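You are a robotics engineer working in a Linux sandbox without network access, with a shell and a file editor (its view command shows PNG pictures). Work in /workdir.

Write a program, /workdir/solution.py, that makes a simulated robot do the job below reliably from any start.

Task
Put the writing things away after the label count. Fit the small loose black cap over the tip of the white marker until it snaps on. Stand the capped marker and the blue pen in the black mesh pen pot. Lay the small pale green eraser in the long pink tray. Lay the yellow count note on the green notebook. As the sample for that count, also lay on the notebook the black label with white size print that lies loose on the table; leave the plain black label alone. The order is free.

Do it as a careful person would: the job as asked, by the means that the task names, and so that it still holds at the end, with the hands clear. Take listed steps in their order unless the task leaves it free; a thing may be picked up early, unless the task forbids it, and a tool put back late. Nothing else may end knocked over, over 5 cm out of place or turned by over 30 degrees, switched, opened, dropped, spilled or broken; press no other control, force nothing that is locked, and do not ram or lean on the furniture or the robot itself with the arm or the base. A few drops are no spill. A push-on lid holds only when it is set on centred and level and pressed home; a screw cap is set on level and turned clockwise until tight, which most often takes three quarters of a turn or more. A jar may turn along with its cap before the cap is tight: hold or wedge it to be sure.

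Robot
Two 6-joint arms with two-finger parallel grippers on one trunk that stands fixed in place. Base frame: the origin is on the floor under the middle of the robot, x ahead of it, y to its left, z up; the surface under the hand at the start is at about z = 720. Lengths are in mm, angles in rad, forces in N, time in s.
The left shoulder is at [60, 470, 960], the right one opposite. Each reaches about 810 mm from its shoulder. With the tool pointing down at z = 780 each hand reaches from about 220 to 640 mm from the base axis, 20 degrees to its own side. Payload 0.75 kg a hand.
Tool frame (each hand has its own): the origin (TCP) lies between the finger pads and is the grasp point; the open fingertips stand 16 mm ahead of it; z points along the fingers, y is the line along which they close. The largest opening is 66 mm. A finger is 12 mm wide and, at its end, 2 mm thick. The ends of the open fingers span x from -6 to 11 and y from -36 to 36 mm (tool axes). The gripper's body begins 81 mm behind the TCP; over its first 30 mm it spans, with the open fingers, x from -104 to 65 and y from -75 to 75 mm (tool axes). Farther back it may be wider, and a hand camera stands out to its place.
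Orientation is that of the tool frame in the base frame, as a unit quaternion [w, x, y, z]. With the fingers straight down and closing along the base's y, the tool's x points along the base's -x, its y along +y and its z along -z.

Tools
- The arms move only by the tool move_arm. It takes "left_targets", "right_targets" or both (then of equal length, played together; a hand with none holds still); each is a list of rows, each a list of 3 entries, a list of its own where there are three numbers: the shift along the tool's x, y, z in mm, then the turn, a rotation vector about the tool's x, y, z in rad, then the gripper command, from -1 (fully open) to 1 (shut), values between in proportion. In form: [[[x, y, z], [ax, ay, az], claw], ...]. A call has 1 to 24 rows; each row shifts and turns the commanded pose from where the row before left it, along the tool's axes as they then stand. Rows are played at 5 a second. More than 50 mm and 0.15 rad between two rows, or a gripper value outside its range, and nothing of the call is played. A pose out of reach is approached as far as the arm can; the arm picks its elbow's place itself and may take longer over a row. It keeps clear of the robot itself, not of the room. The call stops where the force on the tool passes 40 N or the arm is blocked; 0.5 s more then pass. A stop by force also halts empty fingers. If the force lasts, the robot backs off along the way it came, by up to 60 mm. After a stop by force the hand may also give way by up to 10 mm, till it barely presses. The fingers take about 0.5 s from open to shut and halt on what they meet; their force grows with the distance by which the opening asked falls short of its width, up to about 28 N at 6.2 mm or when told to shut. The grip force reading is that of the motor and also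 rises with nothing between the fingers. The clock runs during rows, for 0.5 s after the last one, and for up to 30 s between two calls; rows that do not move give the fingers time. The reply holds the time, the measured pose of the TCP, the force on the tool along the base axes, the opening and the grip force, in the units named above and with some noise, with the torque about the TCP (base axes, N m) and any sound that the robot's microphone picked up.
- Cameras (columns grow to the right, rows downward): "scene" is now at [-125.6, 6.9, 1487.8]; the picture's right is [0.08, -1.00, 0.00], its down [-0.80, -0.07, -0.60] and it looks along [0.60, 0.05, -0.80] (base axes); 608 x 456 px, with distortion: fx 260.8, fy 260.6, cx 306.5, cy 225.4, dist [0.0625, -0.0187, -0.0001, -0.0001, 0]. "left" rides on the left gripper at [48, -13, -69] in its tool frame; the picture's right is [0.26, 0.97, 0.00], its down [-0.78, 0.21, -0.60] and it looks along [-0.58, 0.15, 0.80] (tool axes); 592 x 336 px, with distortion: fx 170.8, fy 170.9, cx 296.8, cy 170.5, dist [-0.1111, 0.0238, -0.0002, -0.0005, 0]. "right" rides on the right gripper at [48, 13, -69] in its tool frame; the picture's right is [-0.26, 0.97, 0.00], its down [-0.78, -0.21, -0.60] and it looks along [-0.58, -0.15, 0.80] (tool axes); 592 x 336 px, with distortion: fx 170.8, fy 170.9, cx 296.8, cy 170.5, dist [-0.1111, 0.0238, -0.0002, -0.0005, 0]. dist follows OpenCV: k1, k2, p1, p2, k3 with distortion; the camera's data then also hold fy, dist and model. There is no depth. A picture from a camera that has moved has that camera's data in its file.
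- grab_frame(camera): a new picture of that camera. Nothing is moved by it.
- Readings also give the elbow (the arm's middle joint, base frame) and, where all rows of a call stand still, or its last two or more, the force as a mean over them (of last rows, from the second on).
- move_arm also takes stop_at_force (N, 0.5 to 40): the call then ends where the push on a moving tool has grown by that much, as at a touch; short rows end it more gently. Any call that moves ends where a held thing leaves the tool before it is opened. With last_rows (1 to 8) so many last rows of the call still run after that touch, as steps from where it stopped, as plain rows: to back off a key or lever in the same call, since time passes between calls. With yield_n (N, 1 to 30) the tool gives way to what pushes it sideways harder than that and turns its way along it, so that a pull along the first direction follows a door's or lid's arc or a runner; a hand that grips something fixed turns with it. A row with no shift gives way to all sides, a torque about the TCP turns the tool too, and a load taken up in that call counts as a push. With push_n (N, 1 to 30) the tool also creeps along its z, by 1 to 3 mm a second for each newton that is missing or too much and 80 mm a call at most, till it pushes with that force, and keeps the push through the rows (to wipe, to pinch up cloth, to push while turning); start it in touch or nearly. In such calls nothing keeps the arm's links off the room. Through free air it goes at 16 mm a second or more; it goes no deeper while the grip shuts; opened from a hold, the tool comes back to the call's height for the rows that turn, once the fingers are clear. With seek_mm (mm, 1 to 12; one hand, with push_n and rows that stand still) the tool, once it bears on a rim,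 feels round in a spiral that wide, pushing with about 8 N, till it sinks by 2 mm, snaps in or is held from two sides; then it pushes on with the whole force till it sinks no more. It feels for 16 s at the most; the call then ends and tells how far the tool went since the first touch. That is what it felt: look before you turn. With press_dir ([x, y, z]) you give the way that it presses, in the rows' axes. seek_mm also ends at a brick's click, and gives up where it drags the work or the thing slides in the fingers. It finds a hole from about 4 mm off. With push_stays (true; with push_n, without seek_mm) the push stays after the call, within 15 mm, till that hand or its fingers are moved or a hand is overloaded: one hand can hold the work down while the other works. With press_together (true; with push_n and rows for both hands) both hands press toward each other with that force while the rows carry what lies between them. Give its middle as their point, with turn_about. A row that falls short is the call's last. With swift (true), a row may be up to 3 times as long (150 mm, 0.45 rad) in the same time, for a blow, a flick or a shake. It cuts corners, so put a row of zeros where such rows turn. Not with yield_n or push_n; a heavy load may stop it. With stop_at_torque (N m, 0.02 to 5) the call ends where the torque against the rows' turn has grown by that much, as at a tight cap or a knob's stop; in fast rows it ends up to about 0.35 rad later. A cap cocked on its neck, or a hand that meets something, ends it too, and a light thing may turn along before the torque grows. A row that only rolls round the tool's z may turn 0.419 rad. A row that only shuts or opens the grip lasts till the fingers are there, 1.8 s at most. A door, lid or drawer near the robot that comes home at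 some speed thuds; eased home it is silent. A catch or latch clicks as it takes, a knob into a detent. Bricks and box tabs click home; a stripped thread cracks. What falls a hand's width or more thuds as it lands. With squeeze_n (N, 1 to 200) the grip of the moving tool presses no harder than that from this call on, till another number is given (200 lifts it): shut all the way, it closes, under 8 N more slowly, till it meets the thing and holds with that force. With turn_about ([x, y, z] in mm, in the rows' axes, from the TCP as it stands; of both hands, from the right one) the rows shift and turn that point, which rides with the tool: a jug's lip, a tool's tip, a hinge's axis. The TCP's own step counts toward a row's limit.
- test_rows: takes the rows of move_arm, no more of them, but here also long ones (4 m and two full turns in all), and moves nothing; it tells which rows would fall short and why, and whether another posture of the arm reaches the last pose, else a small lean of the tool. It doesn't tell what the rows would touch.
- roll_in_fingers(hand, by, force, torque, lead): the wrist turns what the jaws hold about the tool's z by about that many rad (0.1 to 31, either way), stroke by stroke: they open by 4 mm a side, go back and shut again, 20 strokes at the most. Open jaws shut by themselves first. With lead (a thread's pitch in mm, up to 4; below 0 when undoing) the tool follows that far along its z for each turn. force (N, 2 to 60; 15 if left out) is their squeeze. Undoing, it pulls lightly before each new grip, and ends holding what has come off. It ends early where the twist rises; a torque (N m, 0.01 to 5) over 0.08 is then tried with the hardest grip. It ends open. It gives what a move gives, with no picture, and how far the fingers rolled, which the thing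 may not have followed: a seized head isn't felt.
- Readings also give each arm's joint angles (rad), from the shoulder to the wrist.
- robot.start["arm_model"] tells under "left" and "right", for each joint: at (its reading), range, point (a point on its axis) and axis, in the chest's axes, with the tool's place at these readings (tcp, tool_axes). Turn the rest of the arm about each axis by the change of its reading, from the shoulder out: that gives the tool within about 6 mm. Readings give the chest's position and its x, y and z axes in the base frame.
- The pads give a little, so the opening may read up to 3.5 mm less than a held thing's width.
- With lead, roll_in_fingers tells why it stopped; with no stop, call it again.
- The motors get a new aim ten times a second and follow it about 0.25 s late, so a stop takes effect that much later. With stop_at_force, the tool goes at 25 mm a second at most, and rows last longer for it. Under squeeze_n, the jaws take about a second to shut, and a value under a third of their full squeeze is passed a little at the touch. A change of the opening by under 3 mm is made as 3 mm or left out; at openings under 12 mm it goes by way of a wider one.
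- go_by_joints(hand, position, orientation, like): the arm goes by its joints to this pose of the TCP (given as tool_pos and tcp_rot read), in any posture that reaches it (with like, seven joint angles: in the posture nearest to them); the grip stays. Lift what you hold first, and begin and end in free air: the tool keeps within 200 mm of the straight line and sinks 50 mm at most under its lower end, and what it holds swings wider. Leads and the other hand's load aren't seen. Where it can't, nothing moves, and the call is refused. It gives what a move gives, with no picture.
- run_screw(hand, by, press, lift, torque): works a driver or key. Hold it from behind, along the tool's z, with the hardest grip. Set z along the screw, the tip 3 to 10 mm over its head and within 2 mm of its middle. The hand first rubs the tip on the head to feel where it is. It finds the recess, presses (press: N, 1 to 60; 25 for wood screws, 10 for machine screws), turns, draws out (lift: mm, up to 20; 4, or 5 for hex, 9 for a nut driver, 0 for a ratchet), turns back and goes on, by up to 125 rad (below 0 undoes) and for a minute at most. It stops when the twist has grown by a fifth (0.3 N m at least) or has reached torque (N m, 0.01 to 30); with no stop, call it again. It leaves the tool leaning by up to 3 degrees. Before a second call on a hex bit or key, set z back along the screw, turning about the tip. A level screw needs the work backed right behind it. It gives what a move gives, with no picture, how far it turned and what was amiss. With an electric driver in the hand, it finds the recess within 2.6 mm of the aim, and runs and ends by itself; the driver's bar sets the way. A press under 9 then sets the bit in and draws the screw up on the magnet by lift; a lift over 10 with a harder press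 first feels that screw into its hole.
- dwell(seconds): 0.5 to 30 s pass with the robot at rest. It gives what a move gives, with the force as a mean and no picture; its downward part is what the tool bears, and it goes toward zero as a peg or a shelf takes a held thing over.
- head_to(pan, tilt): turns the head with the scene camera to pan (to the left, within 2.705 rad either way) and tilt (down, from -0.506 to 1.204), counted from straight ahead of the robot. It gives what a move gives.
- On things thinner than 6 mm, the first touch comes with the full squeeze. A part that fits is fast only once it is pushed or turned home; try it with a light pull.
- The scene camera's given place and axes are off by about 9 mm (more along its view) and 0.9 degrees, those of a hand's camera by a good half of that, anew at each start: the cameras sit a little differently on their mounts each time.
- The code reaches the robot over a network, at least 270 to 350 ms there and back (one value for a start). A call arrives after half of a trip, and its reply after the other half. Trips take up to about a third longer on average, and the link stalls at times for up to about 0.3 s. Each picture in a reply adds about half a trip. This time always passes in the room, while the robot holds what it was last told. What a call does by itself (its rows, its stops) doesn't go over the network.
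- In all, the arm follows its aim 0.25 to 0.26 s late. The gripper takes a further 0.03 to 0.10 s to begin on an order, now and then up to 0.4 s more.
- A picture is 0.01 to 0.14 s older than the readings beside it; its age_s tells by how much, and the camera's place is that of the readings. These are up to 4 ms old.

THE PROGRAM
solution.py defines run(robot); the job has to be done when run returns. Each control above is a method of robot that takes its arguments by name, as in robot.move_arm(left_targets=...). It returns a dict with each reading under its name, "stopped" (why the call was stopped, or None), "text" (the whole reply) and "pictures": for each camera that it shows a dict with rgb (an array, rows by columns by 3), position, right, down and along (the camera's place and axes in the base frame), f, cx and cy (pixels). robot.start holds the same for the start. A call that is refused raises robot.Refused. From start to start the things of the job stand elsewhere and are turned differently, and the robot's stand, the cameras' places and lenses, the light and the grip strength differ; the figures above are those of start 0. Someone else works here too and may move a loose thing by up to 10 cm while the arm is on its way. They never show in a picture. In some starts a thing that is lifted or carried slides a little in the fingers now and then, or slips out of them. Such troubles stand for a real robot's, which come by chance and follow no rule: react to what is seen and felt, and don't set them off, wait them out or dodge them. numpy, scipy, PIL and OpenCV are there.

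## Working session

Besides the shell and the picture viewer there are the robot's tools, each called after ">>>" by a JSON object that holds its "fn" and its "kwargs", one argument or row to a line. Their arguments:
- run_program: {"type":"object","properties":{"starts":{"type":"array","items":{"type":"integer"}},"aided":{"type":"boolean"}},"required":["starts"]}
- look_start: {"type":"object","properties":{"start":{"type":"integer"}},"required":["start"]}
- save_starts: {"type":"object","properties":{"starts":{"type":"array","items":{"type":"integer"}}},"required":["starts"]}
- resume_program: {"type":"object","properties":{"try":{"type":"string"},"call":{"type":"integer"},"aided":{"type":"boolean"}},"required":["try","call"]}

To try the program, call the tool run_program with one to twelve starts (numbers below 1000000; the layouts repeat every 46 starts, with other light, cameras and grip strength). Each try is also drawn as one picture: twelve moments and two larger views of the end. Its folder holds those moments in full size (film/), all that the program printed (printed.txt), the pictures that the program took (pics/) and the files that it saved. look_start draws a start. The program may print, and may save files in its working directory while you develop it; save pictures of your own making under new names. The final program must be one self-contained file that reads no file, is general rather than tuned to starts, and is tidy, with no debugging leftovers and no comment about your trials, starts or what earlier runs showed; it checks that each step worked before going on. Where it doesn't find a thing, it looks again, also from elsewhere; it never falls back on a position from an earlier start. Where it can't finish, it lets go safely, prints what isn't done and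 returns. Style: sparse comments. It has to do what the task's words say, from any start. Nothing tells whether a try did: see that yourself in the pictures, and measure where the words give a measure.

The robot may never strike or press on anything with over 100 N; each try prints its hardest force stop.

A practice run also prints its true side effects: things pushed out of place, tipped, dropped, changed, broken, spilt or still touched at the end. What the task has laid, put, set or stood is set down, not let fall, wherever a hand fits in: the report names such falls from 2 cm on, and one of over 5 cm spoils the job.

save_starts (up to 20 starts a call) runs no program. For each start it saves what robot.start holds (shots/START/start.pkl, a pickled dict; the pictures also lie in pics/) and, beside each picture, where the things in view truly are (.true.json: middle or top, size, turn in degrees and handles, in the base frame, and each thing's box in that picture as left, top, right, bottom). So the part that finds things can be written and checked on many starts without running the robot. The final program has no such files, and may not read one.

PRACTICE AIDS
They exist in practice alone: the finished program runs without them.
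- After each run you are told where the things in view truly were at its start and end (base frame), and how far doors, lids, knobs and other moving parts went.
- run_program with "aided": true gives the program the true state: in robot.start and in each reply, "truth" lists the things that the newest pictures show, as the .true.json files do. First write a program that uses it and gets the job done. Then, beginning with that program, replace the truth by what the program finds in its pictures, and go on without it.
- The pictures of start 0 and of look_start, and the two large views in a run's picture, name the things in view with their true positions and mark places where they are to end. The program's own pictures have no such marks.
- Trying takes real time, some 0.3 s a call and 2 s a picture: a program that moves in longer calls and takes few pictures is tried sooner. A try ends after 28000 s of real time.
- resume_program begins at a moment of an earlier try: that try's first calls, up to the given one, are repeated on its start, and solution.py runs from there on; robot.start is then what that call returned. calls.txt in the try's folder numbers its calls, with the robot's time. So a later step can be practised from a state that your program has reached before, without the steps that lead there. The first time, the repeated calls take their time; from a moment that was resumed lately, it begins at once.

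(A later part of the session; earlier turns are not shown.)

>>> {"fn": "run_program", "kwargs": {
  "starts": [47,49,51,52,56,60,63,64,65,68],
  "aided": true
}}

```text
start 47: the program ran to its end; ended at 1187 s after 577 calls; force stops 0; side effects: none; picture: runs/026_start47/film.png
truly, at the start (base frame, mm): marker pen middle [414.0, -1.0, 727.0], turned -90.0 degrees; pen pot top [291.0, -198.0, 724.0], turned 174.0 degrees; pen middle [254.0, -47.0, 725.0], turned -36.0 degrees; eraser middle [288.0, -375.0, 723.0], turned -33.0 degrees; pen tray top [470.0, -281.0, 724.0], turned 84.0 degrees; count note middle [450.0, 10.0, 720.0], its own corners [[421.0, 23.0, 721.0], [436.0, -18.0, 720.0], [479.0, -3.0, 721.0], [465.0, 38.0, 721.0]], 100% lying open; notebook middle [293.0, 278.0, 726.0], turned -131.0 degrees; lone size label middle [410.0, -100.0, 721.0], its own corners [[396.0, -98.0, 721.0], [401.0, -111.0, 721.0], [424.0, -102.0, 721.0], [419.0, -89.0, 721.0]], 100% lying open; long pink tray middle [470.0, -281.0, 725.0], turned 84.0 degrees; pen pot middle [291.0, -198.0, 769.0], turned 174.0 degrees; filled mailing bag middle [570.0, -463.0, 765.0]; marker cap middle [289.0, -130.0, 736.0], turned -90.0 degrees; tape tag middle [533.0, -90.0, 721.0], turned -72.0 degrees; xxxl size label middle [542.0, 132.0, 728.0], its own corners [[548.0, 144.0, 730.0], [536.0, 143.0, 725.0], [535.0, 120.0, 726.0], [548.0, 120.0, 733.0]], 100% lying open; xxxl size label middle [548.0, 124.0, 729.0], its own corners [[544.0, 137.0, 727.0], [557.0, 135.0, 731.0], [553.0, 111.0, 731.0], [540.0, 113.0, 728.0]], 100% lying open; sack of cloth offcuts middle [671.0, -424.0, 770.0], turned -90.0 degrees
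truly, at the end (base frame, mm): marker pen middle [311.0, -223.0, 788.0], turned -130.0 degrees; pen pot top [307.0, -201.0, 724.0], turned 172.0 degrees; pen middle [309.0, -177.0, 793.0], turned -90.0 degrees; pen tray top [470.0, -281.0, 724.0], turned 84.0 degrees; count note middle [320.0, 226.0, 733.0], its own corners [[290.0, 236.0, 734.0], [309.0, 196.0, 734.0], [351.0, 217.0, 733.0], [331.0, 256.0, 733.0]], 100% lying open; notebook middle [293.0, 278.0, 726.0], turned -131.0 degrees; lone size label middle [286.0, 275.0, 734.0], its own corners [[273.0, 277.0, 734.0], [278.0, 264.0, 734.0], [300.0, 272.0, 734.0], [295.0, 285.0, 734.0]], 100% lying open; marker cap middle [310.0, -236.0, 843.0], turned -73.0 degrees; pen pot middle [307.0, -201.0, 769.0], turned 172.0 degrees; count slip middle [400.0, -650.0, 720.0], its own corners [[388.0, -642.0, 721.0], [394.0, -663.0, 721.0], [411.0, -659.0, 721.0], [406.0, -637.0, 721.0]], 100% lying open; long pink tray middle [470.0, -281.0, 725.0], turned 84.0 degrees; filled mailing bag middle [570.0, -463.0, 765.0]
Everything is put away.

start 49: the program ran to its end; ended at 1015 s after 433 calls; force stops 0; side effects: none; picture: runs/026_start49/film.png
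truly, at the start (base frame, mm): marker pen middle [414.0, 49.0, 727.0], turned -90.0 degrees; pen pot top [348.0, -222.0, 724.0], turned 97.0 degrees; pen middle [309.0, 166.0, 725.0], turned -164.0 degrees; eraser middle [235.0, -88.0, 723.0], turned -14.0 degrees; pen tray top [468.0, -221.0, 724.0], turned 89.0 degrees; count note middle [450.0, 60.0, 720.0], its own corners [[421.0, 73.0, 721.0], [436.0, 32.0, 720.0], [479.0, 47.0, 721.0], [465.0, 88.0, 721.0]], 100% lying open; notebook middle [373.0, 316.0, 726.0], turned 111.0 degrees; lone size label middle [410.0, -50.0, 721.0], its own corners [[396.0, -48.0, 721.0], [401.0, -61.0, 721.0], [424.0, -52.0, 721.0], [419.0, -39.0, 721.0]], 100% lying open; pen pot middle [348.0, -222.0, 769.0], turned 97.0 degrees; marker cap middle [289.0, -80.0, 736.0], turned -90.0 degrees; long pink tray middle [468.0, -221.0, 725.0], turned 89.0 degrees; tape tag middle [533.0, -40.0, 721.0], turned -72.0 degrees; xxxl size label middle [542.0, 182.0, 728.0], its own corners [[548.0, 194.0, 730.0], [536.0, 193.0, 725.0], [535.0, 170.0, 726.0], [548.0, 170.0, 733.0]], 100% lying open; xxxl size label middle [550.0, 214.0, 729.0], its own corners [[559.0, 224.0, 730.0], [545.0, 227.0, 729.0], [541.0, 203.0, 728.0], [554.0, 201.0, 730.0]], 100% lying open; xxxl size label middle [555.0, 236.0, 730.0], its own corners [[559.0, 222.0, 731.0], [568.0, 232.0, 733.0], [552.0, 249.0, 728.0], [542.0, 239.0, 728.0]], 100% lying open; xxxl size label middle [569.0, 157.0, 730.0], its own corners [[580.0, 166.0, 730.0], [582.0, 153.0, 730.0], [559.0, 148.0, 729.0], [556.0, 162.0, 731.0]], 100% lying open
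truly, at the end (base frame, mm): marker pen middle [356.0, -220.0, 782.0], turned 104.0 degrees; pen pot top [350.0, -222.0, 724.0], turned 97.0 degrees; pen middle [342.0, -225.0, 783.0], turned -35.0 degrees; eraser middle [470.0, -104.0, 727.0], turned -91.0 degrees; pen tray top [468.0, -221.0, 724.0], turned 89.0 degrees; count note middle [319.0, 280.0, 734.0], its own corners [[289.0, 292.0, 735.0], [306.0, 251.0, 735.0], [348.0, 269.0, 733.0], [331.0, 310.0, 733.0]], 100% lying open; notebook middle [373.0, 316.0, 726.0], turned 111.0 degrees; lone size label middle [377.0, 318.0, 734.0], its own corners [[363.0, 320.0, 734.0], [368.0, 307.0, 734.0], [390.0, 316.0, 734.0], [385.0, 329.0, 734.0]], 100% lying open; marker cap middle [383.0, -232.0, 830.0], turned -122.0 degrees; count slip middle [400.0, -600.0, 720.0], its own corners [[388.0, -592.0, 721.0], [394.0, -613.0, 721.0], [411.0, -609.0, 721.0], [406.0, -587.0, 721.0]], 100% lying open; pen pot middle [350.0, -222.0, 769.0], turned 97.0 degrees; filled mailing bag middle [570.0, -413.0, 765.0]; long pink tray middle [468.0, -221.0, 725.0], turned 89.0 degrees
Everything is put away.

start 51: the program ran to its end; ended at 960 s after 425 calls; force stops 0; side effects: none; picture: runs/026_start51/film.png
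truly, at the start (base frame, mm): marker pen middle [414.0, 49.0, 727.0], turned -90.0 degrees; pen pot top [353.0, -255.0, 724.0], turned -100.0 degrees; pen middle [267.0, 99.0, 725.0], turned -54.0 degrees; eraser middle [341.0, -92.0, 723.0], turned -161.0 degrees; pen tray top [476.0, -235.0, 724.0], turned -90.0 degrees; count note middle [450.0, 60.0, 720.0], its own corners [[421.0, 73.0, 721.0], [436.0, 32.0, 720.0], [479.0, 47.0, 721.0], [465.0, 88.0, 721.0]], 100% lying open; notebook middle [310.0, 338.0, 726.0], turned -76.0 degrees; lone size label middle [410.0, -50.0, 721.0], its own corners [[396.0, -48.0, 721.0], [401.0, -61.0, 721.0], [424.0, -52.0, 721.0], [419.0, -39.0, 721.0]], 100% lying open; xxxl size label middle [542.0, 182.0, 728.0], its own corners [[548.0, 194.0, 730.0], [536.0, 194.0, 725.0], [535.0, 170.0, 726.0], [548.0, 170.0, 733.0]], 100% lying open; xxxl size label middle [555.0, 236.0, 730.0], its own corners [[559.0, 222.0, 731.0], [568.0, 232.0, 733.0], [552.0, 249.0, 728.0], [542.0, 239.0, 728.0]], 100% lying open; marker cap middle [289.0, -80.0, 736.0], turned -90.0 degrees; xxxl size label middle [569.0, 157.0, 730.0], its own corners [[580.0, 167.0, 730.0], [582.0, 153.0, 730.0], [559.0, 148.0, 729.0], [556.0, 162.0, 731.0]], 100% lying open; pen pot middle [353.0, -255.0, 769.0], turned -100.0 degrees; xxxl size label middle [580.0, 184.0, 730.0], its own corners [[581.0, 198.0, 729.0], [593.0, 191.0, 728.0], [580.0, 170.0, 731.0], [568.0, 178.0, 732.0]], 100% lying open; square number 8 tub middle [599.0, 207.0, 756.0], turned -90.0 degrees; xxxl size label middle [591.0, 156.0, 730.0], its own corners [[596.0, 169.0, 732.0], [604.0, 158.0, 731.0], [585.0, 144.0, 727.0], [577.0, 155.0, 729.0]], 100% lying open
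truly, at the end (base frame, mm): marker pen middle [375.0, -255.0, 788.0], turned 165.0 degrees; pen pot top [353.0, -255.0, 724.0], turned -100.0 degrees; pen middle [327.0, -252.0, 794.0], turned 1.0 degrees; pen tray top [475.0, -235.0, 724.0], turned -90.0 degrees; count note middle [324.0, 354.0, 734.0], its own corners [[296.0, 368.0, 735.0], [309.0, 326.0, 735.0], [353.0, 339.0, 733.0], [340.0, 382.0, 733.0]], 100% lying open; notebook middle [310.0, 338.0, 726.0], turned -76.0 degrees; lone size label middle [354.0, 309.0, 734.0], its own corners [[341.0, 311.0, 734.0], [346.0, 298.0, 734.0], [368.0, 307.0, 734.0], [363.0, 320.0, 734.0]], 100% lying open; marker cap middle [387.0, -255.0, 843.0], turned -76.0 degrees; pen pot middle [353.0, -255.0, 769.0], turned -100.0 degrees; count slip middle [400.0, -600.0, 720.0], its own corners [[389.0, -592.0, 721.0], [394.0, -613.0, 721.0], [411.0, -608.0, 721.0], [406.0, -587.0, 721.0]], 100% lying open; filled mailing bag middle [570.0, -413.0, 765.0]; long pink tray middle [475.0, -235.0, 725.0], turned -90.0 degrees
Everything is put away.

start 52: the program ran to its end; ended at 1131 s after 492 calls; force stops 0; side effects: none; picture: runs/026_start52/film.png
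truly, at the start (base frame, mm): marker pen middle [464.0, -1.0, 727.0], turned -90.0 degrees; pen pot top [422.0, -239.0, 724.0], turned 80.0 degrees; pen middle [288.0, 63.0, 725.0], turned -50.0 degrees; eraser middle [454.0, -309.0, 723.0], turned -6.0 degrees; pen tray top [514.0, -339.0, 724.0], turned 88.0 degrees; count note middle [500.0, 10.0, 720.0], its own corners [[471.0, 23.0, 721.0], [486.0, -18.0, 720.0], [529.0, -3.0, 721.0], [515.0, 38.0, 721.0]], 100% lying open; notebook middle [435.0, 302.0, 726.0], turned 24.0 degrees; lone size label middle [460.0, -100.0, 721.0], its own corners [[446.0, -98.0, 721.0], [451.0, -111.0, 721.0], [474.0, -102.0, 721.0], [469.0, -89.0, 721.0]], 100% lying open; marker cap middle [339.0, -130.0, 736.0], turned -90.0 degrees; pen pot middle [422.0, -239.0, 769.0], turned 80.0 degrees; xxxl size label middle [592.0, 132.0, 728.0], its own corners [[598.0, 144.0, 730.0], [586.0, 143.0, 725.0], [585.0, 120.0, 726.0], [598.0, 120.0, 733.0]], 100% lying open; square number 8 tub middle [650.0, 156.0, 756.0], turned -90.0 degrees; xxxl size label middle [655.0, 146.0, 730.0], its own corners [[647.0, 135.0, 729.0], [642.0, 148.0, 728.0], [664.0, 157.0, 731.0], [669.0, 144.0, 733.0]], 100% lying open; tape tag middle [583.0, -90.0, 721.0], turned -72.0 degrees; long pink tray middle [514.0, -339.0, 725.0], turned 88.0 degrees
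truly, at the end (base frame, mm): marker pen middle [441.0, -251.0, 788.0], turned -46.0 degrees; pen pot top [420.0, -242.0, 724.0], turned 84.0 degrees; pen middle [396.0, -255.0, 795.0], turned 58.0 degrees; eraser middle [511.0, -405.0, 727.0], turned 118.0 degrees; pen tray top [514.0, -339.0, 724.0], turned 88.0 degrees; count note middle [461.0, 249.0, 733.0], its own corners [[432.0, 262.0, 735.0], [448.0, 220.0, 735.0], [491.0, 236.0, 733.0], [475.0, 278.0, 733.0]], 100% lying open; notebook middle [435.0, 302.0, 726.0], turned 24.0 degrees; lone size label middle [440.0, 305.0, 734.0], its own corners [[426.0, 308.0, 734.0], [431.0, 295.0, 734.0], [454.0, 303.0, 734.0], [449.0, 316.0, 734.0]], 100% lying open; marker cap middle [452.0, -258.0, 843.0], turned 32.0 degrees; pen pot middle [420.0, -242.0, 769.0], turned 84.0 degrees; count slip middle [450.0, -650.0, 720.0], its own corners [[438.0, -642.0, 721.0], [444.0, -663.0, 721.0], [461.0, -659.0, 721.0], [456.0, -637.0, 721.0]], 100% lying open; long pink tray middle [514.0, -339.0, 725.0], turned 88.0 degrees; filled mailing bag middle [620.0, -463.0, 765.0]
eraser: no room or reach for the right hand
Everything is put away.

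start 56: the program ran to its end; ended at 1049 s after 465 calls; force stops 0; side effects: none; picture: runs/026_start56/film.png
truly, at the start (base frame, mm): marker pen middle [464.0, -1.0, 727.0], turned -90.0 degrees; pen pot top [393.0, -208.0, 724.0], turned -136.0 degrees; pen middle [411.0, 97.0, 725.0], turned -14.0 degrees; eraser middle [418.0, -355.0, 723.0], turned 46.0 degrees; pen tray top [536.0, -290.0, 724.0], turned 90.0 degrees; count note middle [500.0, 10.0, 720.0], its own corners [[471.0, 23.0, 721.0], [486.0, -18.0, 720.0], [529.0, -3.0, 721.0], [515.0, 38.0, 721.0]], 100% lying open; notebook middle [355.0, 285.0, 726.0], turned 96.0 degrees; lone size label middle [460.0, -100.0, 721.0], its own corners [[446.0, -98.0, 721.0], [451.0, -111.0, 721.0], [474.0, -102.0, 721.0], [469.0, -89.0, 721.0]], 100% lying open; pen pot middle [393.0, -208.0, 769.0], turned -136.0 degrees; marker cap middle [339.0, -130.0, 736.0], turned -90.0 degrees; long pink tray middle [536.0, -290.0, 725.0], turned 90.0 degrees; tape tag middle [583.0, -90.0, 721.0], turned -72.0 degrees; xxxl size label middle [592.0, 132.0, 728.0], its own corners [[598.0, 144.0, 730.0], [586.0, 144.0, 725.0], [585.0, 120.0, 726.0], [598.0, 120.0, 733.0]], 100% lying open; xxxl size label middle [598.0, 124.0, 729.0], its own corners [[594.0, 137.0, 727.0], [607.0, 135.0, 731.0], [603.0, 111.0, 731.0], [590.0, 113.0, 728.0]], 100% lying open; xxxl size label middle [611.0, 157.0, 732.0], its own corners [[598.0, 155.0, 733.0], [607.0, 144.0, 734.0], [625.0, 160.0, 730.0], [615.0, 171.0, 731.0]], 100% lying open; xxxl size label middle [605.0, 186.0, 730.0], its own corners [[609.0, 172.0, 731.0], [618.0, 182.0, 733.0], [602.0, 199.0, 728.0], [592.0, 189.0, 728.0]],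 100% lying open
truly, at the end (base frame, mm): marker pen middle [413.0, -198.0, 788.0], turned -172.0 degrees; pen pot top [393.0, -208.0, 724.0], turned -136.0 degrees; pen middle [371.0, -207.0, 792.0], turned -8.0 degrees; pen tray top [535.0, -290.0, 724.0], turned 89.0 degrees; count note middle [294.0, 263.0, 736.0], its own corners [[265.0, 274.0, 733.0], [283.0, 234.0, 733.0], [322.0, 252.0, 733.0], [305.0, 292.0, 733.0]], 100% lying open; notebook middle [355.0, 285.0, 726.0], turned 96.0 degrees; lone size label middle [358.0, 286.0, 734.0], its own corners [[344.0, 289.0, 734.0], [349.0, 276.0, 734.0], [372.0, 284.0, 734.0], [367.0, 297.0, 734.0]], 100% lying open; marker cap middle [423.0, -192.0, 843.0], turned -46.0 degrees; pen pot middle [393.0, -208.0, 769.0], turned -136.0 degrees; count slip middle [450.0, -650.0, 720.0], its own corners [[439.0, -642.0, 721.0], [444.0, -663.0, 721.0], [461.0, -658.0, 721.0], [456.0, -637.0, 721.0]], 100% lying open; long pink tray middle [535.0, -290.0, 725.0], turned 89.0 degrees; filled mailing bag middle [620.0, -463.0, 765.0]
Everything is put away.

start 60: the program ran to its end; ended at 2312 s after 943 calls; force stops 0; side effects: none; picture: runs/026_start60/film.png
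truly, at the start (base frame, mm): marker pen middle [414.0, 49.0, 727.0], turned -90.0 degrees; pen pot top [357.0, -178.0, 724.0], turned -158.0 degrees; pen middle [270.0, 31.0, 725.0], turned 67.0 degrees; eraser middle [346.0, -282.0, 723.0], turned -59.0 degrees; pen tray top [475.0, -235.0, 724.0], turned -90.0 degrees; count note middle [450.0, 60.0, 720.0], its own corners [[421.0, 73.0, 721.0], [436.0, 32.0, 720.0], [479.0, 47.0, 721.0], [465.0, 88.0, 721.0]], 100% lying open; notebook middle [332.0, 342.0, 726.0], turned -102.0 degrees; lone size label middle [410.0, -50.0, 721.0], its own corners [[396.0, -48.0, 721.0], [401.0, -61.0, 721.0], [424.0, -52.0, 721.0], [419.0, -39.0, 721.0]], 100% lying open; pen pot middle [357.0, -178.0, 769.0], turned -158.0 degrees; marker cap middle [289.0, -80.0, 736.0], turned -90.0 degrees; long pink tray middle [475.0, -235.0, 725.0], turned -90.0 degrees; tape tag middle [533.0, -40.0, 721.0], turned -72.0 degrees; stray blank label middle [602.0, -8.0, 721.0], its own corners [[590.0, -15.0, 721.0], [602.0, -22.0, 721.0], [614.0, 0.0, 721.0], [601.0, 6.0, 721.0]], 100% lying open; filled mailing bag middle [570.0, -413.0, 765.0]; xxxl size label middle [542.0, 182.0, 728.0], its own corners [[548.0, 194.0, 730.0], [536.0, 193.0, 725.0], [535.0, 170.0, 726.0], [548.0, 170.0, 733.0]], 100% lying open; number 7 tub middle [678.0, -84.0, 742.0], turned -101.0 degrees
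truly, at the end (base frame, mm): marker pen middle [364.0, 15.0, 727.0], turned 152.0 degrees; pen pot top [358.0, -176.0, 724.0], turned -157.0 degrees; pen middle [372.0, -155.0, 793.0], turned -125.0 degrees; eraser middle [477.0, -95.0, 727.0], turned -90.0 degrees; pen tray top [475.0, -235.0, 724.0], turned -90.0 degrees; count note middle [388.0, 289.0, 734.0], its own corners [[359.0, 301.0, 735.0], [374.0, 260.0, 735.0], [417.0, 276.0, 733.0], [402.0, 317.0, 733.0]], 100% lying open; notebook middle [332.0, 342.0, 726.0], turned -102.0 degrees; lone size label middle [333.0, 340.0, 734.0], its own corners [[319.0, 342.0, 734.0], [324.0, 329.0, 734.0], [346.0, 338.0, 734.0], [341.0, 351.0, 734.0]], 100% lying open; count slip middle [400.0, -600.0, 720.0], its own corners [[388.0, -592.0, 721.0], [394.0, -613.0, 721.0], [411.0, -609.0, 721.0], [406.0, -587.0, 721.0]], 100% lying open; pen pot middle [358.0, -176.0, 769.0], turned -157.0 degrees; filled mailing bag middle [570.0, -413.0, 765.0]; long pink tray middle [475.0, -235.0, 725.0], turned -90.0 degrees; marker cap middle [367.0, -124.0, 726.0], turned 117.0 degrees
capped marker: the capped marker isn't seen in the fingers
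capped marker: the capped marker keeps moving
capped marker: the capped marker keeps moving
capped marker: the capped marker keeps moving
capped marker: the capped marker keeps moving
capped marker: the capped marker keeps moving
capped marker: the capped marker keeps moving
capped marker: the capped marker keeps moving
capped marker: the capped marker keeps moving
Not done: capped marker

start 63: the program ran to its end; ended at 1156 s after 501 calls; force stops 0; side effects: none; picture: runs/026_start63/film.png
truly, at the start (base frame, mm): marker pen middle [414.0, -1.0, 727.0], turned -90.0 degrees; pen pot top [357.0, -272.0, 724.0], turned 90.0 degrees; pen middle [311.0, -38.0, 725.0], turned 97.0 degrees; eraser middle [283.0, -349.0, 723.0], turned 176.0 degrees; pen tray top [475.0, -285.0, 724.0], turned -90.0 degrees; count note middle [450.0, 10.0, 720.0], its own corners [[421.0, 23.0, 721.0], [436.0, -18.0, 720.0], [479.0, -3.0, 721.0], [465.0, 38.0, 721.0]], 100% lying open; notebook middle [293.0, 309.0, 726.0], turned -65.0 degrees; lone size label middle [410.0, -100.0, 721.0], its own corners [[396.0, -98.0, 721.0], [401.0, -111.0, 721.0], [424.0, -102.0, 721.0], [419.0, -89.0, 721.0]], 100% lying open; pen pot middle [357.0, -272.0, 769.0], turned 90.0 degrees; marker cap middle [289.0, -130.0, 736.0], turned -90.0 degrees; long pink tray middle [475.0, -285.0, 725.0], turned -90.0 degrees; tape tag middle [533.0, -90.0, 721.0], turned -72.0 degrees; xxxl size label middle [542.0, 132.0, 728.0], its own corners [[548.0, 144.0, 730.0], [536.0, 143.0, 725.0], [535.0, 120.0, 726.0], [548.0, 120.0, 733.0]], 100% lying open; xxxl size label middle [555.0, 186.0, 730.0], its own corners [[559.0, 172.0, 731.0], [568.0, 182.0, 733.0],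 [552.0, 199.0, 728.0], [542.0, 189.0, 728.0]], 100% lying open; square number 8 tub middle [600.0, 156.0, 756.0], turned -90.0 degrees; number 7 tub middle [678.0, -134.0, 742.0], turned -101.0 degrees
truly, at the end (base frame, mm): marker pen middle [380.0, -272.0, 788.0], turned -16.0 degrees; pen pot top [357.0, -272.0, 724.0], turned 90.0 degrees; pen middle [336.0, -259.0, 794.0], turned -24.0 degrees; eraser middle [474.0, -206.0, 727.0], turned 90.0 degrees; pen tray top [475.0, -284.0, 724.0], turned -90.0 degrees; count note middle [293.0, 302.0, 734.0], its own corners [[262.0, 308.0, 734.0], [285.0, 271.0, 734.0], [324.0, 295.0, 734.0], [301.0, 333.0, 734.0]], 100% lying open; notebook middle [293.0, 309.0, 726.0], turned -65.0 degrees; lone size label middle [341.0, 342.0, 734.0], its own corners [[330.0, 352.0, 734.0], [327.0, 338.0, 734.0], [351.0, 333.0, 734.0], [354.0, 346.0, 734.0]], 100% lying open; marker cap middle [394.0, -272.0, 843.0], turned 65.0 degrees; pen pot middle [357.0, -272.0, 769.0], turned 90.0 degrees; count slip middle [400.0, -650.0, 720.0], its own corners [[388.0, -642.0, 721.0], [394.0, -663.0, 721.0], [411.0, -659.0, 721.0], [406.0, -637.0, 721.0]], 100% lying open; long pink tray middle [475.0, -284.0, 725.0], turned -90.0 degrees; filled mailing bag middle [570.0, -463.0, 765.0]
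label: there is no way to slide the label
Everything is put away.

start 64: the program ran to its end; ended at 1212 s after 526 calls; force stops 0; side effects: none; picture: runs/026_start64/film.png
truly, at the start (base frame, mm): marker pen middle [464.0, -51.0, 727.0], turned -90.0 degrees; pen pot top [432.0, -229.0, 724.0], turned 75.0 degrees; pen middle [262.0, -37.0, 725.0], turned 60.0 degrees; eraser middle [263.0, -398.0, 723.0], turned 9.0 degrees; pen tray top [526.0, -335.0, 724.0], turned -90.0 degrees; count note middle [500.0, -40.0, 720.0], its own corners [[471.0, -27.0, 721.0], [486.0, -68.0, 720.0], [529.0, -53.0, 721.0], [515.0, -12.0, 721.0]], 100% lying open; notebook middle [313.0, 174.0, 726.0], turned 151.0 degrees; lone size label middle [460.0, -150.0, 721.0], its own corners [[446.0, -148.0, 721.0], [451.0, -161.0, 721.0], [474.0, -152.0, 721.0], [469.0, -139.0, 721.0]], 100% lying open; long pink tray middle [526.0, -335.0, 725.0], turned -90.0 degrees; pen pot middle [432.0, -229.0, 769.0], turned 75.0 degrees; xxxl size label middle [592.0, 82.0, 728.0], its own corners [[598.0, 94.0, 730.0], [586.0, 94.0, 725.0], [585.0, 70.0, 726.0], [598.0, 70.0, 733.0]], 100% lying open; filled mailing bag middle [620.0, -513.0, 765.0]; xxxl size label middle [619.0, 57.0, 730.0], its own corners [[630.0, 67.0, 730.0], [632.0, 53.0, 730.0], [609.0, 48.0, 729.0], [606.0, 62.0, 731.0]], 100% lying open; xxxl size label middle [605.0, 136.0, 730.0], its own corners [[609.0, 122.0, 731.0], [618.0, 132.0, 733.0], [602.0, 149.0, 728.0], [592.0, 139.0, 728.0]], 100% lying open; square number 8 tub middle [649.0, 107.0, 756.0], turned -90.0 degrees; marker cap middle [339.0, -180.0, 736.0], turned -90.0 degrees
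truly, at the end (base frame, mm): marker pen middle [424.0, -208.0, 788.0], turned 105.0 degrees; pen pot top [432.0, -229.0, 724.0], turned 75.0 degrees; pen middle [412.0, -241.0, 794.0], turned 32.0 degrees; pen tray top [526.0, -335.0, 724.0], turned -90.0 degrees; count note middle [308.0, 245.0, 733.0], its own corners [[279.0, 258.0, 735.0], [293.0, 216.0, 735.0], [336.0, 231.0, 733.0], [322.0, 273.0, 734.0]], 100% lying open; notebook middle [313.0, 174.0, 726.0], turned 151.0 degrees; lone size label middle [312.0, 177.0, 734.0], its own corners [[298.0, 179.0, 734.0], [304.0, 166.0, 734.0], [326.0, 175.0, 734.0], [320.0, 188.0, 734.0]], 100% lying open; marker cap middle [417.0, -197.0, 843.0], turned -122.0 degrees; pen pot middle [432.0, -229.0, 769.0], turned 75.0 degrees; long pink tray middle [526.0, -335.0, 725.0], turned -90.0 degrees; filled mailing bag middle [620.0, -513.0, 765.0]
note: something lies on the note
Everything is put away.

start 65: the program ran to its end; ended at 1564 s after 727 calls; force stops 0; side effects: none; picture: runs/026_start65/film.png
truly, at the start (base frame, mm): marker pen middle [464.0, -51.0, 727.0], turned -90.0 degrees; pen pot top [304.0, -265.0, 724.0], turned 167.0 degrees; pen middle [294.0, 31.0, 725.0], turned 143.0 degrees; eraser middle [258.0, -342.0, 723.0], turned -48.0 degrees; pen tray top [526.0, -335.0, 724.0], turned -90.0 degrees; count note middle [500.0, -40.0, 720.0], its own corners [[471.0, -27.0, 721.0], [486.0, -68.0, 720.0], [529.0, -53.0, 721.0], [515.0, -12.0, 721.0]], 100% lying open; notebook middle [469.0, 164.0, 726.0], turned 6.0 degrees; lone size label middle [460.0, -150.0, 721.0], its own corners [[446.0, -148.0, 721.0], [451.0, -161.0, 721.0], [474.0, -152.0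, 721.0], [469.0, -139.0, 721.0]], 100% lying open; long pink tray middle [526.0, -335.0, 725.0], turned -90.0 degrees; pen pot middle [304.0, -265.0, 769.0], turned 167.0 degrees; filled mailing bag middle [620.0, -513.0, 765.0]; marker cap middle [339.0, -180.0, 736.0], turned -90.0 degrees; tape tag middle [583.0, -140.0, 721.0], turned -72.0 degrees; xxxl size label middle [592.0, 82.0, 728.0], its own corners [[598.0, 94.0, 730.0], [586.0, 94.0, 725.0], [585.0, 70.0, 726.0], [598.0, 70.0, 733.0]], 100% lying open; xxxl size label middle [598.0, 74.0, 729.0], its own corners [[594.0, 87.0, 727.0], [607.0, 85.0, 731.0], [603.0, 61.0, 731.0], [590.0, 63.0, 728.0]], 100% lying open; sack of cloth offcuts middle [721.0, -474.0, 770.0], turned -90.0 degrees
truly, at the end (base frame, mm): marker pen middle [316.0, -248.0, 788.0], turned -170.0 degrees; pen pot top [304.0, -265.0, 724.0], turned 167.0 degrees; pen middle [292.0, -285.0, 793.0], turned 45.0 degrees; pen tray top [526.0, -335.0, 724.0], turned -90.0 degrees; count note middle [466.0, 224.0, 734.0], its own corners [[436.0, 234.0, 735.0], [454.0, 194.0, 735.0], [496.0, 213.0, 733.0], [478.0, 253.0, 733.0]], 100% lying open; notebook middle [469.0, 164.0, 726.0], turned 6.0 degrees; lone size label middle [472.0, 163.0, 734.0], its own corners [[458.0, 165.0, 734.0], [463.0, 152.0, 734.0], [485.0, 161.0, 734.0], [480.0, 174.0, 734.0]], 100% lying open; marker cap middle [324.0, -236.0, 843.0], turned -9.0 degrees; pen pot middle [304.0, -265.0, 769.0], turned 167.0 degrees; long pink tray middle [526.0, -335.0, 725.0], turned -90.0 degrees; filled mailing bag middle [620.0, -513.0, 765.0]
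capped marker: the cap doesn't snap on
Everything is put away.

start 68: the program ran to its end; ended at 1104 s after 481 calls; force stops 0; side effects: none; picture: runs/026_start68/film.png
truly, at the start (base frame, mm): marker pen middle [464.0, -51.0, 727.0], turned -90.0 degrees; pen pot top [425.0, -241.0, 724.0], turned 44.0 degrees; pen middle [321.0, -102.0, 725.0], turned -32.0 degrees; eraser middle [260.0, -298.0, 723.0], turned -175.0 degrees; pen tray top [525.0, -335.0, 724.0], turned -90.0 degrees; count note middle [500.0, -40.0, 720.0], its own corners [[471.0, -27.0, 721.0], [486.0, -68.0, 720.0], [529.0, -53.0, 721.0], [515.0, -12.0, 721.0]], 100% lying open; notebook middle [419.0, 203.0, 726.0], turned 37.0 degrees; lone size label middle [460.0, -150.0, 721.0], its own corners [[446.0, -148.0, 721.0], [451.0, -161.0, 721.0], [474.0, -152.0, 721.0], [469.0, -139.0, 721.0]], 100% lying open; pen pot middle [425.0, -241.0, 769.0], turned 44.0 degrees; long pink tray middle [525.0, -335.0, 725.0], turned -90.0 degrees; filled mailing bag middle [620.0, -513.0, 765.0]; marker cap middle [339.0, -180.0, 736.0], turned -90.0 degrees; xxxl size label middle [592.0, 82.0, 728.0], its own corners [[598.0, 94.0, 730.0], [586.0, 93.0, 725.0], [585.0, 70.0, 726.0], [598.0, 70.0, 733.0]], 100% lying open; xxxl size label middle [600.0, 114.0, 729.0], its own corners [[609.0, 124.0, 730.0], [595.0, 127.0, 729.0], [591.0, 103.0, 728.0], [604.0, 101.0, 730.0]], 100% lying open; xxxl size label middle [605.0, 136.0, 730.0], its own corners [[609.0, 122.0, 731.0], [618.0, 132.0, 733.0], [602.0, 149.0, 728.0], [592.0, 139.0, 728.0]], 100% lying open; xxxl size label middle [619.0, 57.0, 730.0], its own corners [[630.0, 66.0, 730.0], [632.0, 53.0, 730.0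], [609.0, 48.0, 729.0], [606.0, 62.0, 731.0]], 100% lying open
truly, at the end (base frame, mm): marker pen middle [421.0, -220.0, 788.0], turned 58.0 degrees; pen pot top [426.0, -241.0, 724.0], turned 44.0 degrees; pen middle [407.0, -252.0, 792.0], turned 20.0 degrees; eraser middle [526.0, -150.0, 727.0], turned -90.0 degrees; pen tray top [525.0, -335.0, 724.0], turned -90.0 degrees; count note middle [460.0, 158.0, 733.0], its own corners [[431.0, 171.0, 734.0], [445.0, 130.0, 734.0], [489.0, 145.0, 733.0], [474.0, 186.0, 733.0]], 100% lying open; notebook middle [418.0, 202.0, 726.0], turned 36.0 degrees; lone size label middle [419.0, 207.0, 734.0], its own corners [[406.0, 210.0, 734.0], [410.0, 196.0, 734.0], [433.0, 204.0, 734.0], [428.0, 218.0, 734.0]], 100% lying open; marker cap middle [413.0, -207.0, 843.0], turned -152.0 degrees; pen pot middle [426.0, -241.0, 769.0], turned 44.0 degrees; long pink tray middle [525.0, -335.0, 725.0], turned -90.0 degrees; filled mailing bag middle [620.0, -513.0, 765.0]
Everything is put away.
```

```bash
cd /workdir; awk '/job capped/{c++} c==1||c==2' runs/026_start60/dbg.txt | cut -c1-210 | head -110
```

```text
[175|413] job capped marker
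[175|413] pick left marker
[178|0]  refind 0.36 marker [415.8  50.1 726.7] yaw -0 up 0 m 0.96 true [414.0, 49.0, 727.0]
[183|440]  lowered left p [434.7  49.3 722.5] lean 0 w 29.8 g 0.1 F [-11.4  14.    4.9] miss [ 0.4 -0.7 -0. ]
[187|448]  STOP left stopped in row 4 (left hand): the held thing left the tool; the commanded pose is now the measured one
[188|449]  holding left False 0.0
[191|454]  missed marker
[193|0]  refind 3.77 marker [417.9  47.4 726.7] yaw 0 up 0 m 0.93 true [416.0, 46.0, 727.0]
[198|464]  lowered left p [436.8  48.  723.8] lean 10 w 29.9 g 0.1 F [-11.8  13.    3.5] miss [-0.8  0.5  0.4]
[201|469]  holding left True 12.1
[201|469] picked left p [440.2  44.7 756.2] lean 11 w 12.1 g 32.6 F [ 14.2 -18.2  -8.1]
[201|469] pick right cap
[207|0]  refind 0.44 cap [290.  -78.2 736.5] yaw 0 up 90 m 0.93 true [289.0, -80.0, 736.0]
[211|492]  lowered right p [290.1 -77.5 736.2] lean 0 w 34.2 g 0.0 F [1.3 0.  4.4] miss [ 0.1  0.7 -1.8]
[214|497]  holding right True 12.6
[214|497] picked right p [290.5 -77.3 770.1] lean 0 w 12.6 g 33.1 F [-2.9 -3.5 -8.9]
[214|497] meet
[219|0]  sight left 0.9 in hand [-20.4  -0.1  -7.5] [0.995, -0.006, 0.101] marker [342.1 106.2 827.9] yaw -113 up 59 m 0.00 true [340.0, 102.0, 827.0]
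[224|0] holding left True 11.9
[224|0] sight left 0.82 in hand [-20.5   0.2  -4.9] [0.989, 0.002, 0.147] marker [342.2 103.6 827.4] yaw -114 up 56 m 0.00 true [342.0, 102.0, 827.0]
[224|0] holding right True 12.4
[224|0] sight right 0.83 in hand [ 0.8  0.2 -0.6] [0.056, -0.004, -0.998] cap [321.3  57.8 916.4] yaw -119 up 59 m 0.00 true [320.0, 57.0, 916.0]
[224|0] apart [102.    6.8]
[231|0] holding left True 11.9
[231|0] sight left 0.8 in hand [-20.5   0.3  -5.1] [0.991, -0.0, 0.136] marker [342.6 103.8 827.2] yaw -113 up 57 m 0.00 true [342.0, 102.0, 827.0]
[231|0] holding right True 12.4
[231|0] sight right 0.58 in hand [ 0.8 -0.   0.2] [0.028, 0.001, -1.0] cap [323.2  58.9 898.8] yaw -110 up 56 m 0.00 true [322.0, 58.0, 899.0]
[231|0] apart [86.7  1.7]
[238|0] holding left True 11.9
[238|0] sight left 0.77 in hand [-20.5   0.3  -4.8] [0.989, 0.002, 0.149] marker [342.7 103.4 826.6] yaw -113 up 56 m 0.00 true [342.0, 102.0, 827.0]
[238|0] holding right True 12.4
[238|0] sight right 0.63 in hand [ 0.6 -0.   0.2] [0.033, -0.001, -0.999] cap [324.9  61.3 903.1] yaw -114 up 57 m 0.00 true [324.0, 60.0, 904.0]
[238|0] apart [89.   4.4]
[243|0] holding left True 11.9
[243|0] sight left 0.8 in hand [-20.6   0.3  -5. ] [0.991, -0.001, 0.137] marker [342.8 103.8 826.5] yaw -113 up 57 m 0.00 true [342.0, 102.0, 826.0]
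[243|0] holding right True 12.4
[243|0] sight right 0.61 in hand [ 0.6 -0.  -0. ] [0.044, -0.002, -0.999] cap [322.4  58.4 900. ] yaw -114 up 56 m 0.00 true [321.0, 57.0, 901.0]
[243|0] apart [88.8  1.5]
[250|0] holding left True 11.9
[250|0] sight left 0.76 in hand [-20.6   0.3  -5. ] [0.991, -0.002, 0.136] marker [342.7 103.7 826.2] yaw -113 up 57 m 0.00 true [342.0, 102.0, 826.0]
[250|0] holding right True 12.4
[250|0] sight right 0.67 in hand [ 0.6  0.2 -0.1] [0.046, -0.014, -0.999] cap [321.9  60.5 900.8] yaw -111 up 57 m 0.00 true [321.0, 59.0, 901.0]
[250|0] apart [88.7  2.7]
[250|0] push_cap_home
[253|554]  in 29.0 30.51 3.0 False
[256|557]  in 26.0 27.6 1.91 False
[259|561]  in 23.0 25.88 2.01 False
[262|565]  in 20.0 26.06 1.73 False
[265|569]  in 17.0 8.15 2.52 False
[266|571]  in 14.0 11.71 0.49 False
[267|572]  in 11.0 13.07 2.63 False
[268|574]  in 8.0 12.04 4.2 False
[269|575]  in 5.0 8.48 5.04 False
[271|579] meet
[276|0]  sight left 0.9 in hand [-20.7  -0.   -3.9] [1.0, -0.004, -0.028] marker [384.8  58.8 855.6] yaw -119 up 53 m 0.00 true [384.0, 56.0, 855.0]
[282|0] holding left True 12.1
[282|0] sight left 0.82 in hand [-20.8   0.2  -2.7] [1.0, -0.001, -0.001] marker [383.8  57.3 857.7] yaw -119 up 52 m 0.00 true [383.0, 56.0, 858.0]
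[282|0] holding right True 12.4
[282|0] sight right 0.76 in hand [0.  0.2 1.3] [0.085, -0.01, -0.996] cap [354.9   6.7 936.5] yaw -115 up 54 m 0.00 true [355.0, 6.0, 937.0]
[282|0] apart [98.   2.8]
[287|0] holding left True 12.1
[287|0] sight left 0.74 in hand [-20.9   0.2  -2.8] [1.0, -0.003, -0.014] marker [383.9  57.2 858.9] yaw -119 up 53 m 0.00 true [383.0, 56.0, 859.0]
[287|0] holding right True 12.4
[287|0] sight right 0.75 in hand [0.4 0.1 1.5] [0.052, -0.006, -0.999] cap [357.5   8.5 927.2] yaw -122 up 51 m 0.00 true [357.0, 7.0, 928.0]
[287|0] apart [87.9  2.6]
[291|0] holding left True 12.1
[291|0] sight left 0.78 in hand [-20.8   0.2  -2.6] [1.0, -0.001, -0.004] marker [383.6  57.  859.3] yaw -119 up 52 m 0.00 true [383.0, 56.0, 859.0]
[291|0] holding right True 12.4
[291|0] sight right 0.72 in hand [0.1 0.2 1.6] [0.059, -0.016, -0.998] cap [357.7  10.6 929.8] yaw -118 up 54 m 0.00 true [358.0, 9.0, 931.0]
[291|0] apart [88.3  0.8]
[291|0] push_cap_home
[294|617]  in 29.0 28.98 0.65 False
[297|620]  in 26.0 26.63 2.39 False
[300|624]  in 23.0 25.11 1.96 False
[303|628]  in 20.0 25.4 3.75 False
[306|632]  in 17.0 14.28 8.63 False
[307|634] withdraw
[311|0] recover
[311|0]  holding right True 12.4
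[312|641]  set_down right capped marker
[312|641]   !! set_down Blocked no room or reach for the right hand
[312|641] take_stock
[346|733]    notebook [332.8 342.  726.5] yaw 78 up 0 m 0.61 true [332.0, 342.0, 726.0] 
[346|733]    tray [ 476.1 -234.2  725.5] yaw 90 up 0 m 0.79 true [475.0, -235.0, 725.0] 
[346|733]    pot [ 358.5 -176.3  769. ] yaw 0 up 90 m 0.73 true [357.0, -178.0, 769.0] 
[346|733]    pen [270.2  32.6 724.8] yaw -114 up 0 m 0.90 true [270.0, 31.0, 725.0] 
[346|733]    note [451.6  60.5 720.3] yaw 19 up 0 m 0.98 true [450.0, 59.0, 721.0] 
[346|733]    eraser [478.3 -92.9 727.5] yaw 98 up 0 m 0.73 true [477.0, -95.0, 727.0] DONE
[346|733]    label [334.6 342.  733.3] yaw 22 up 0 m 0.89 true [333.0, 340.0, 734.0] DONE
[346|733] job capped marker
[348|0] sight right 0.71 in hand [-23.2   2.2  53.8] [0.377, -0.025, -0.926] capped marker [ 266.  -468.   909.7] yaw -177 up 66 m 0.00 true [364.0, 15.0, 727.0]
[348|0] set_down right capped marker
[350|0]  holding right True 12.4
[350|0]  refind 1.38 pot [ 359.2 -175.1  769. ] yaw 0 up 90 m 0.56 true [357.0, -178.0, 769.0]
[350|0]  sight right 0.68 in hand [-22.5   2.   53. ] [0.374, -0.02, -0.927] capped marker [ 359.8 -152.6  937.3] yaw 88 up 80 m 0.00 true [364.0, 15.0, 727.0]
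[359|759]  floor 3 0.91
[360|760]  floor 6 1.32
[364|768] set right p [ 361.9 -138.6  900.9] lean 12 w 32.5 g 0.0 F [ -1.5  -0.8 -11.1]
[364|768] confirm capped marker
[365|0] confirmed capped marker [ 349.7 -145.2  787.5] yaw 43 up 80 m 0.48 true [364.0, 15.0, 727.0]
[365|0] take_stock
[402|864]    notebook [334.1 345.2 726.5] yaw 79 up 0 m 0.67 true [332.0, 342.0, 726.0] 
[402|864]    tray [ 477.1 -234.3  725.5] yaw 90 up 0 m 0.86 true [475.0, -235.0, 725.0] 
[402|864]    pot [ 358.5 -176.5  769. ] yaw 0 up 90 m 0.77 true [357.0, -178.0, 769.0] 
[402|864]    pen [270.2  32.6 724.8] yaw -114 up 0 m 0.88 true [270.0, 31.0, 725.0] 
[402|864]    note [451.7  60.3 720.3] yaw 19 up 0 m 0.98 true [450.0, 59.0, 721.0] 
[402|864]    eraser [479.  -93.3 727.5] yaw 90 up 0 m 0.66 true [477.0, -95.0, 727.0] DONE
[402|864]    label [334.8 341.7 733.3] yaw 19 up 0 m 0.88 true [333.0, 340.0, 734.0] DONE
[402|864]    capped marker [377.3  39.3 727. ] yaw 62 up 0 m 0.73 true [364.0, 15.0, 727.0] 
[402|864] job pen
```

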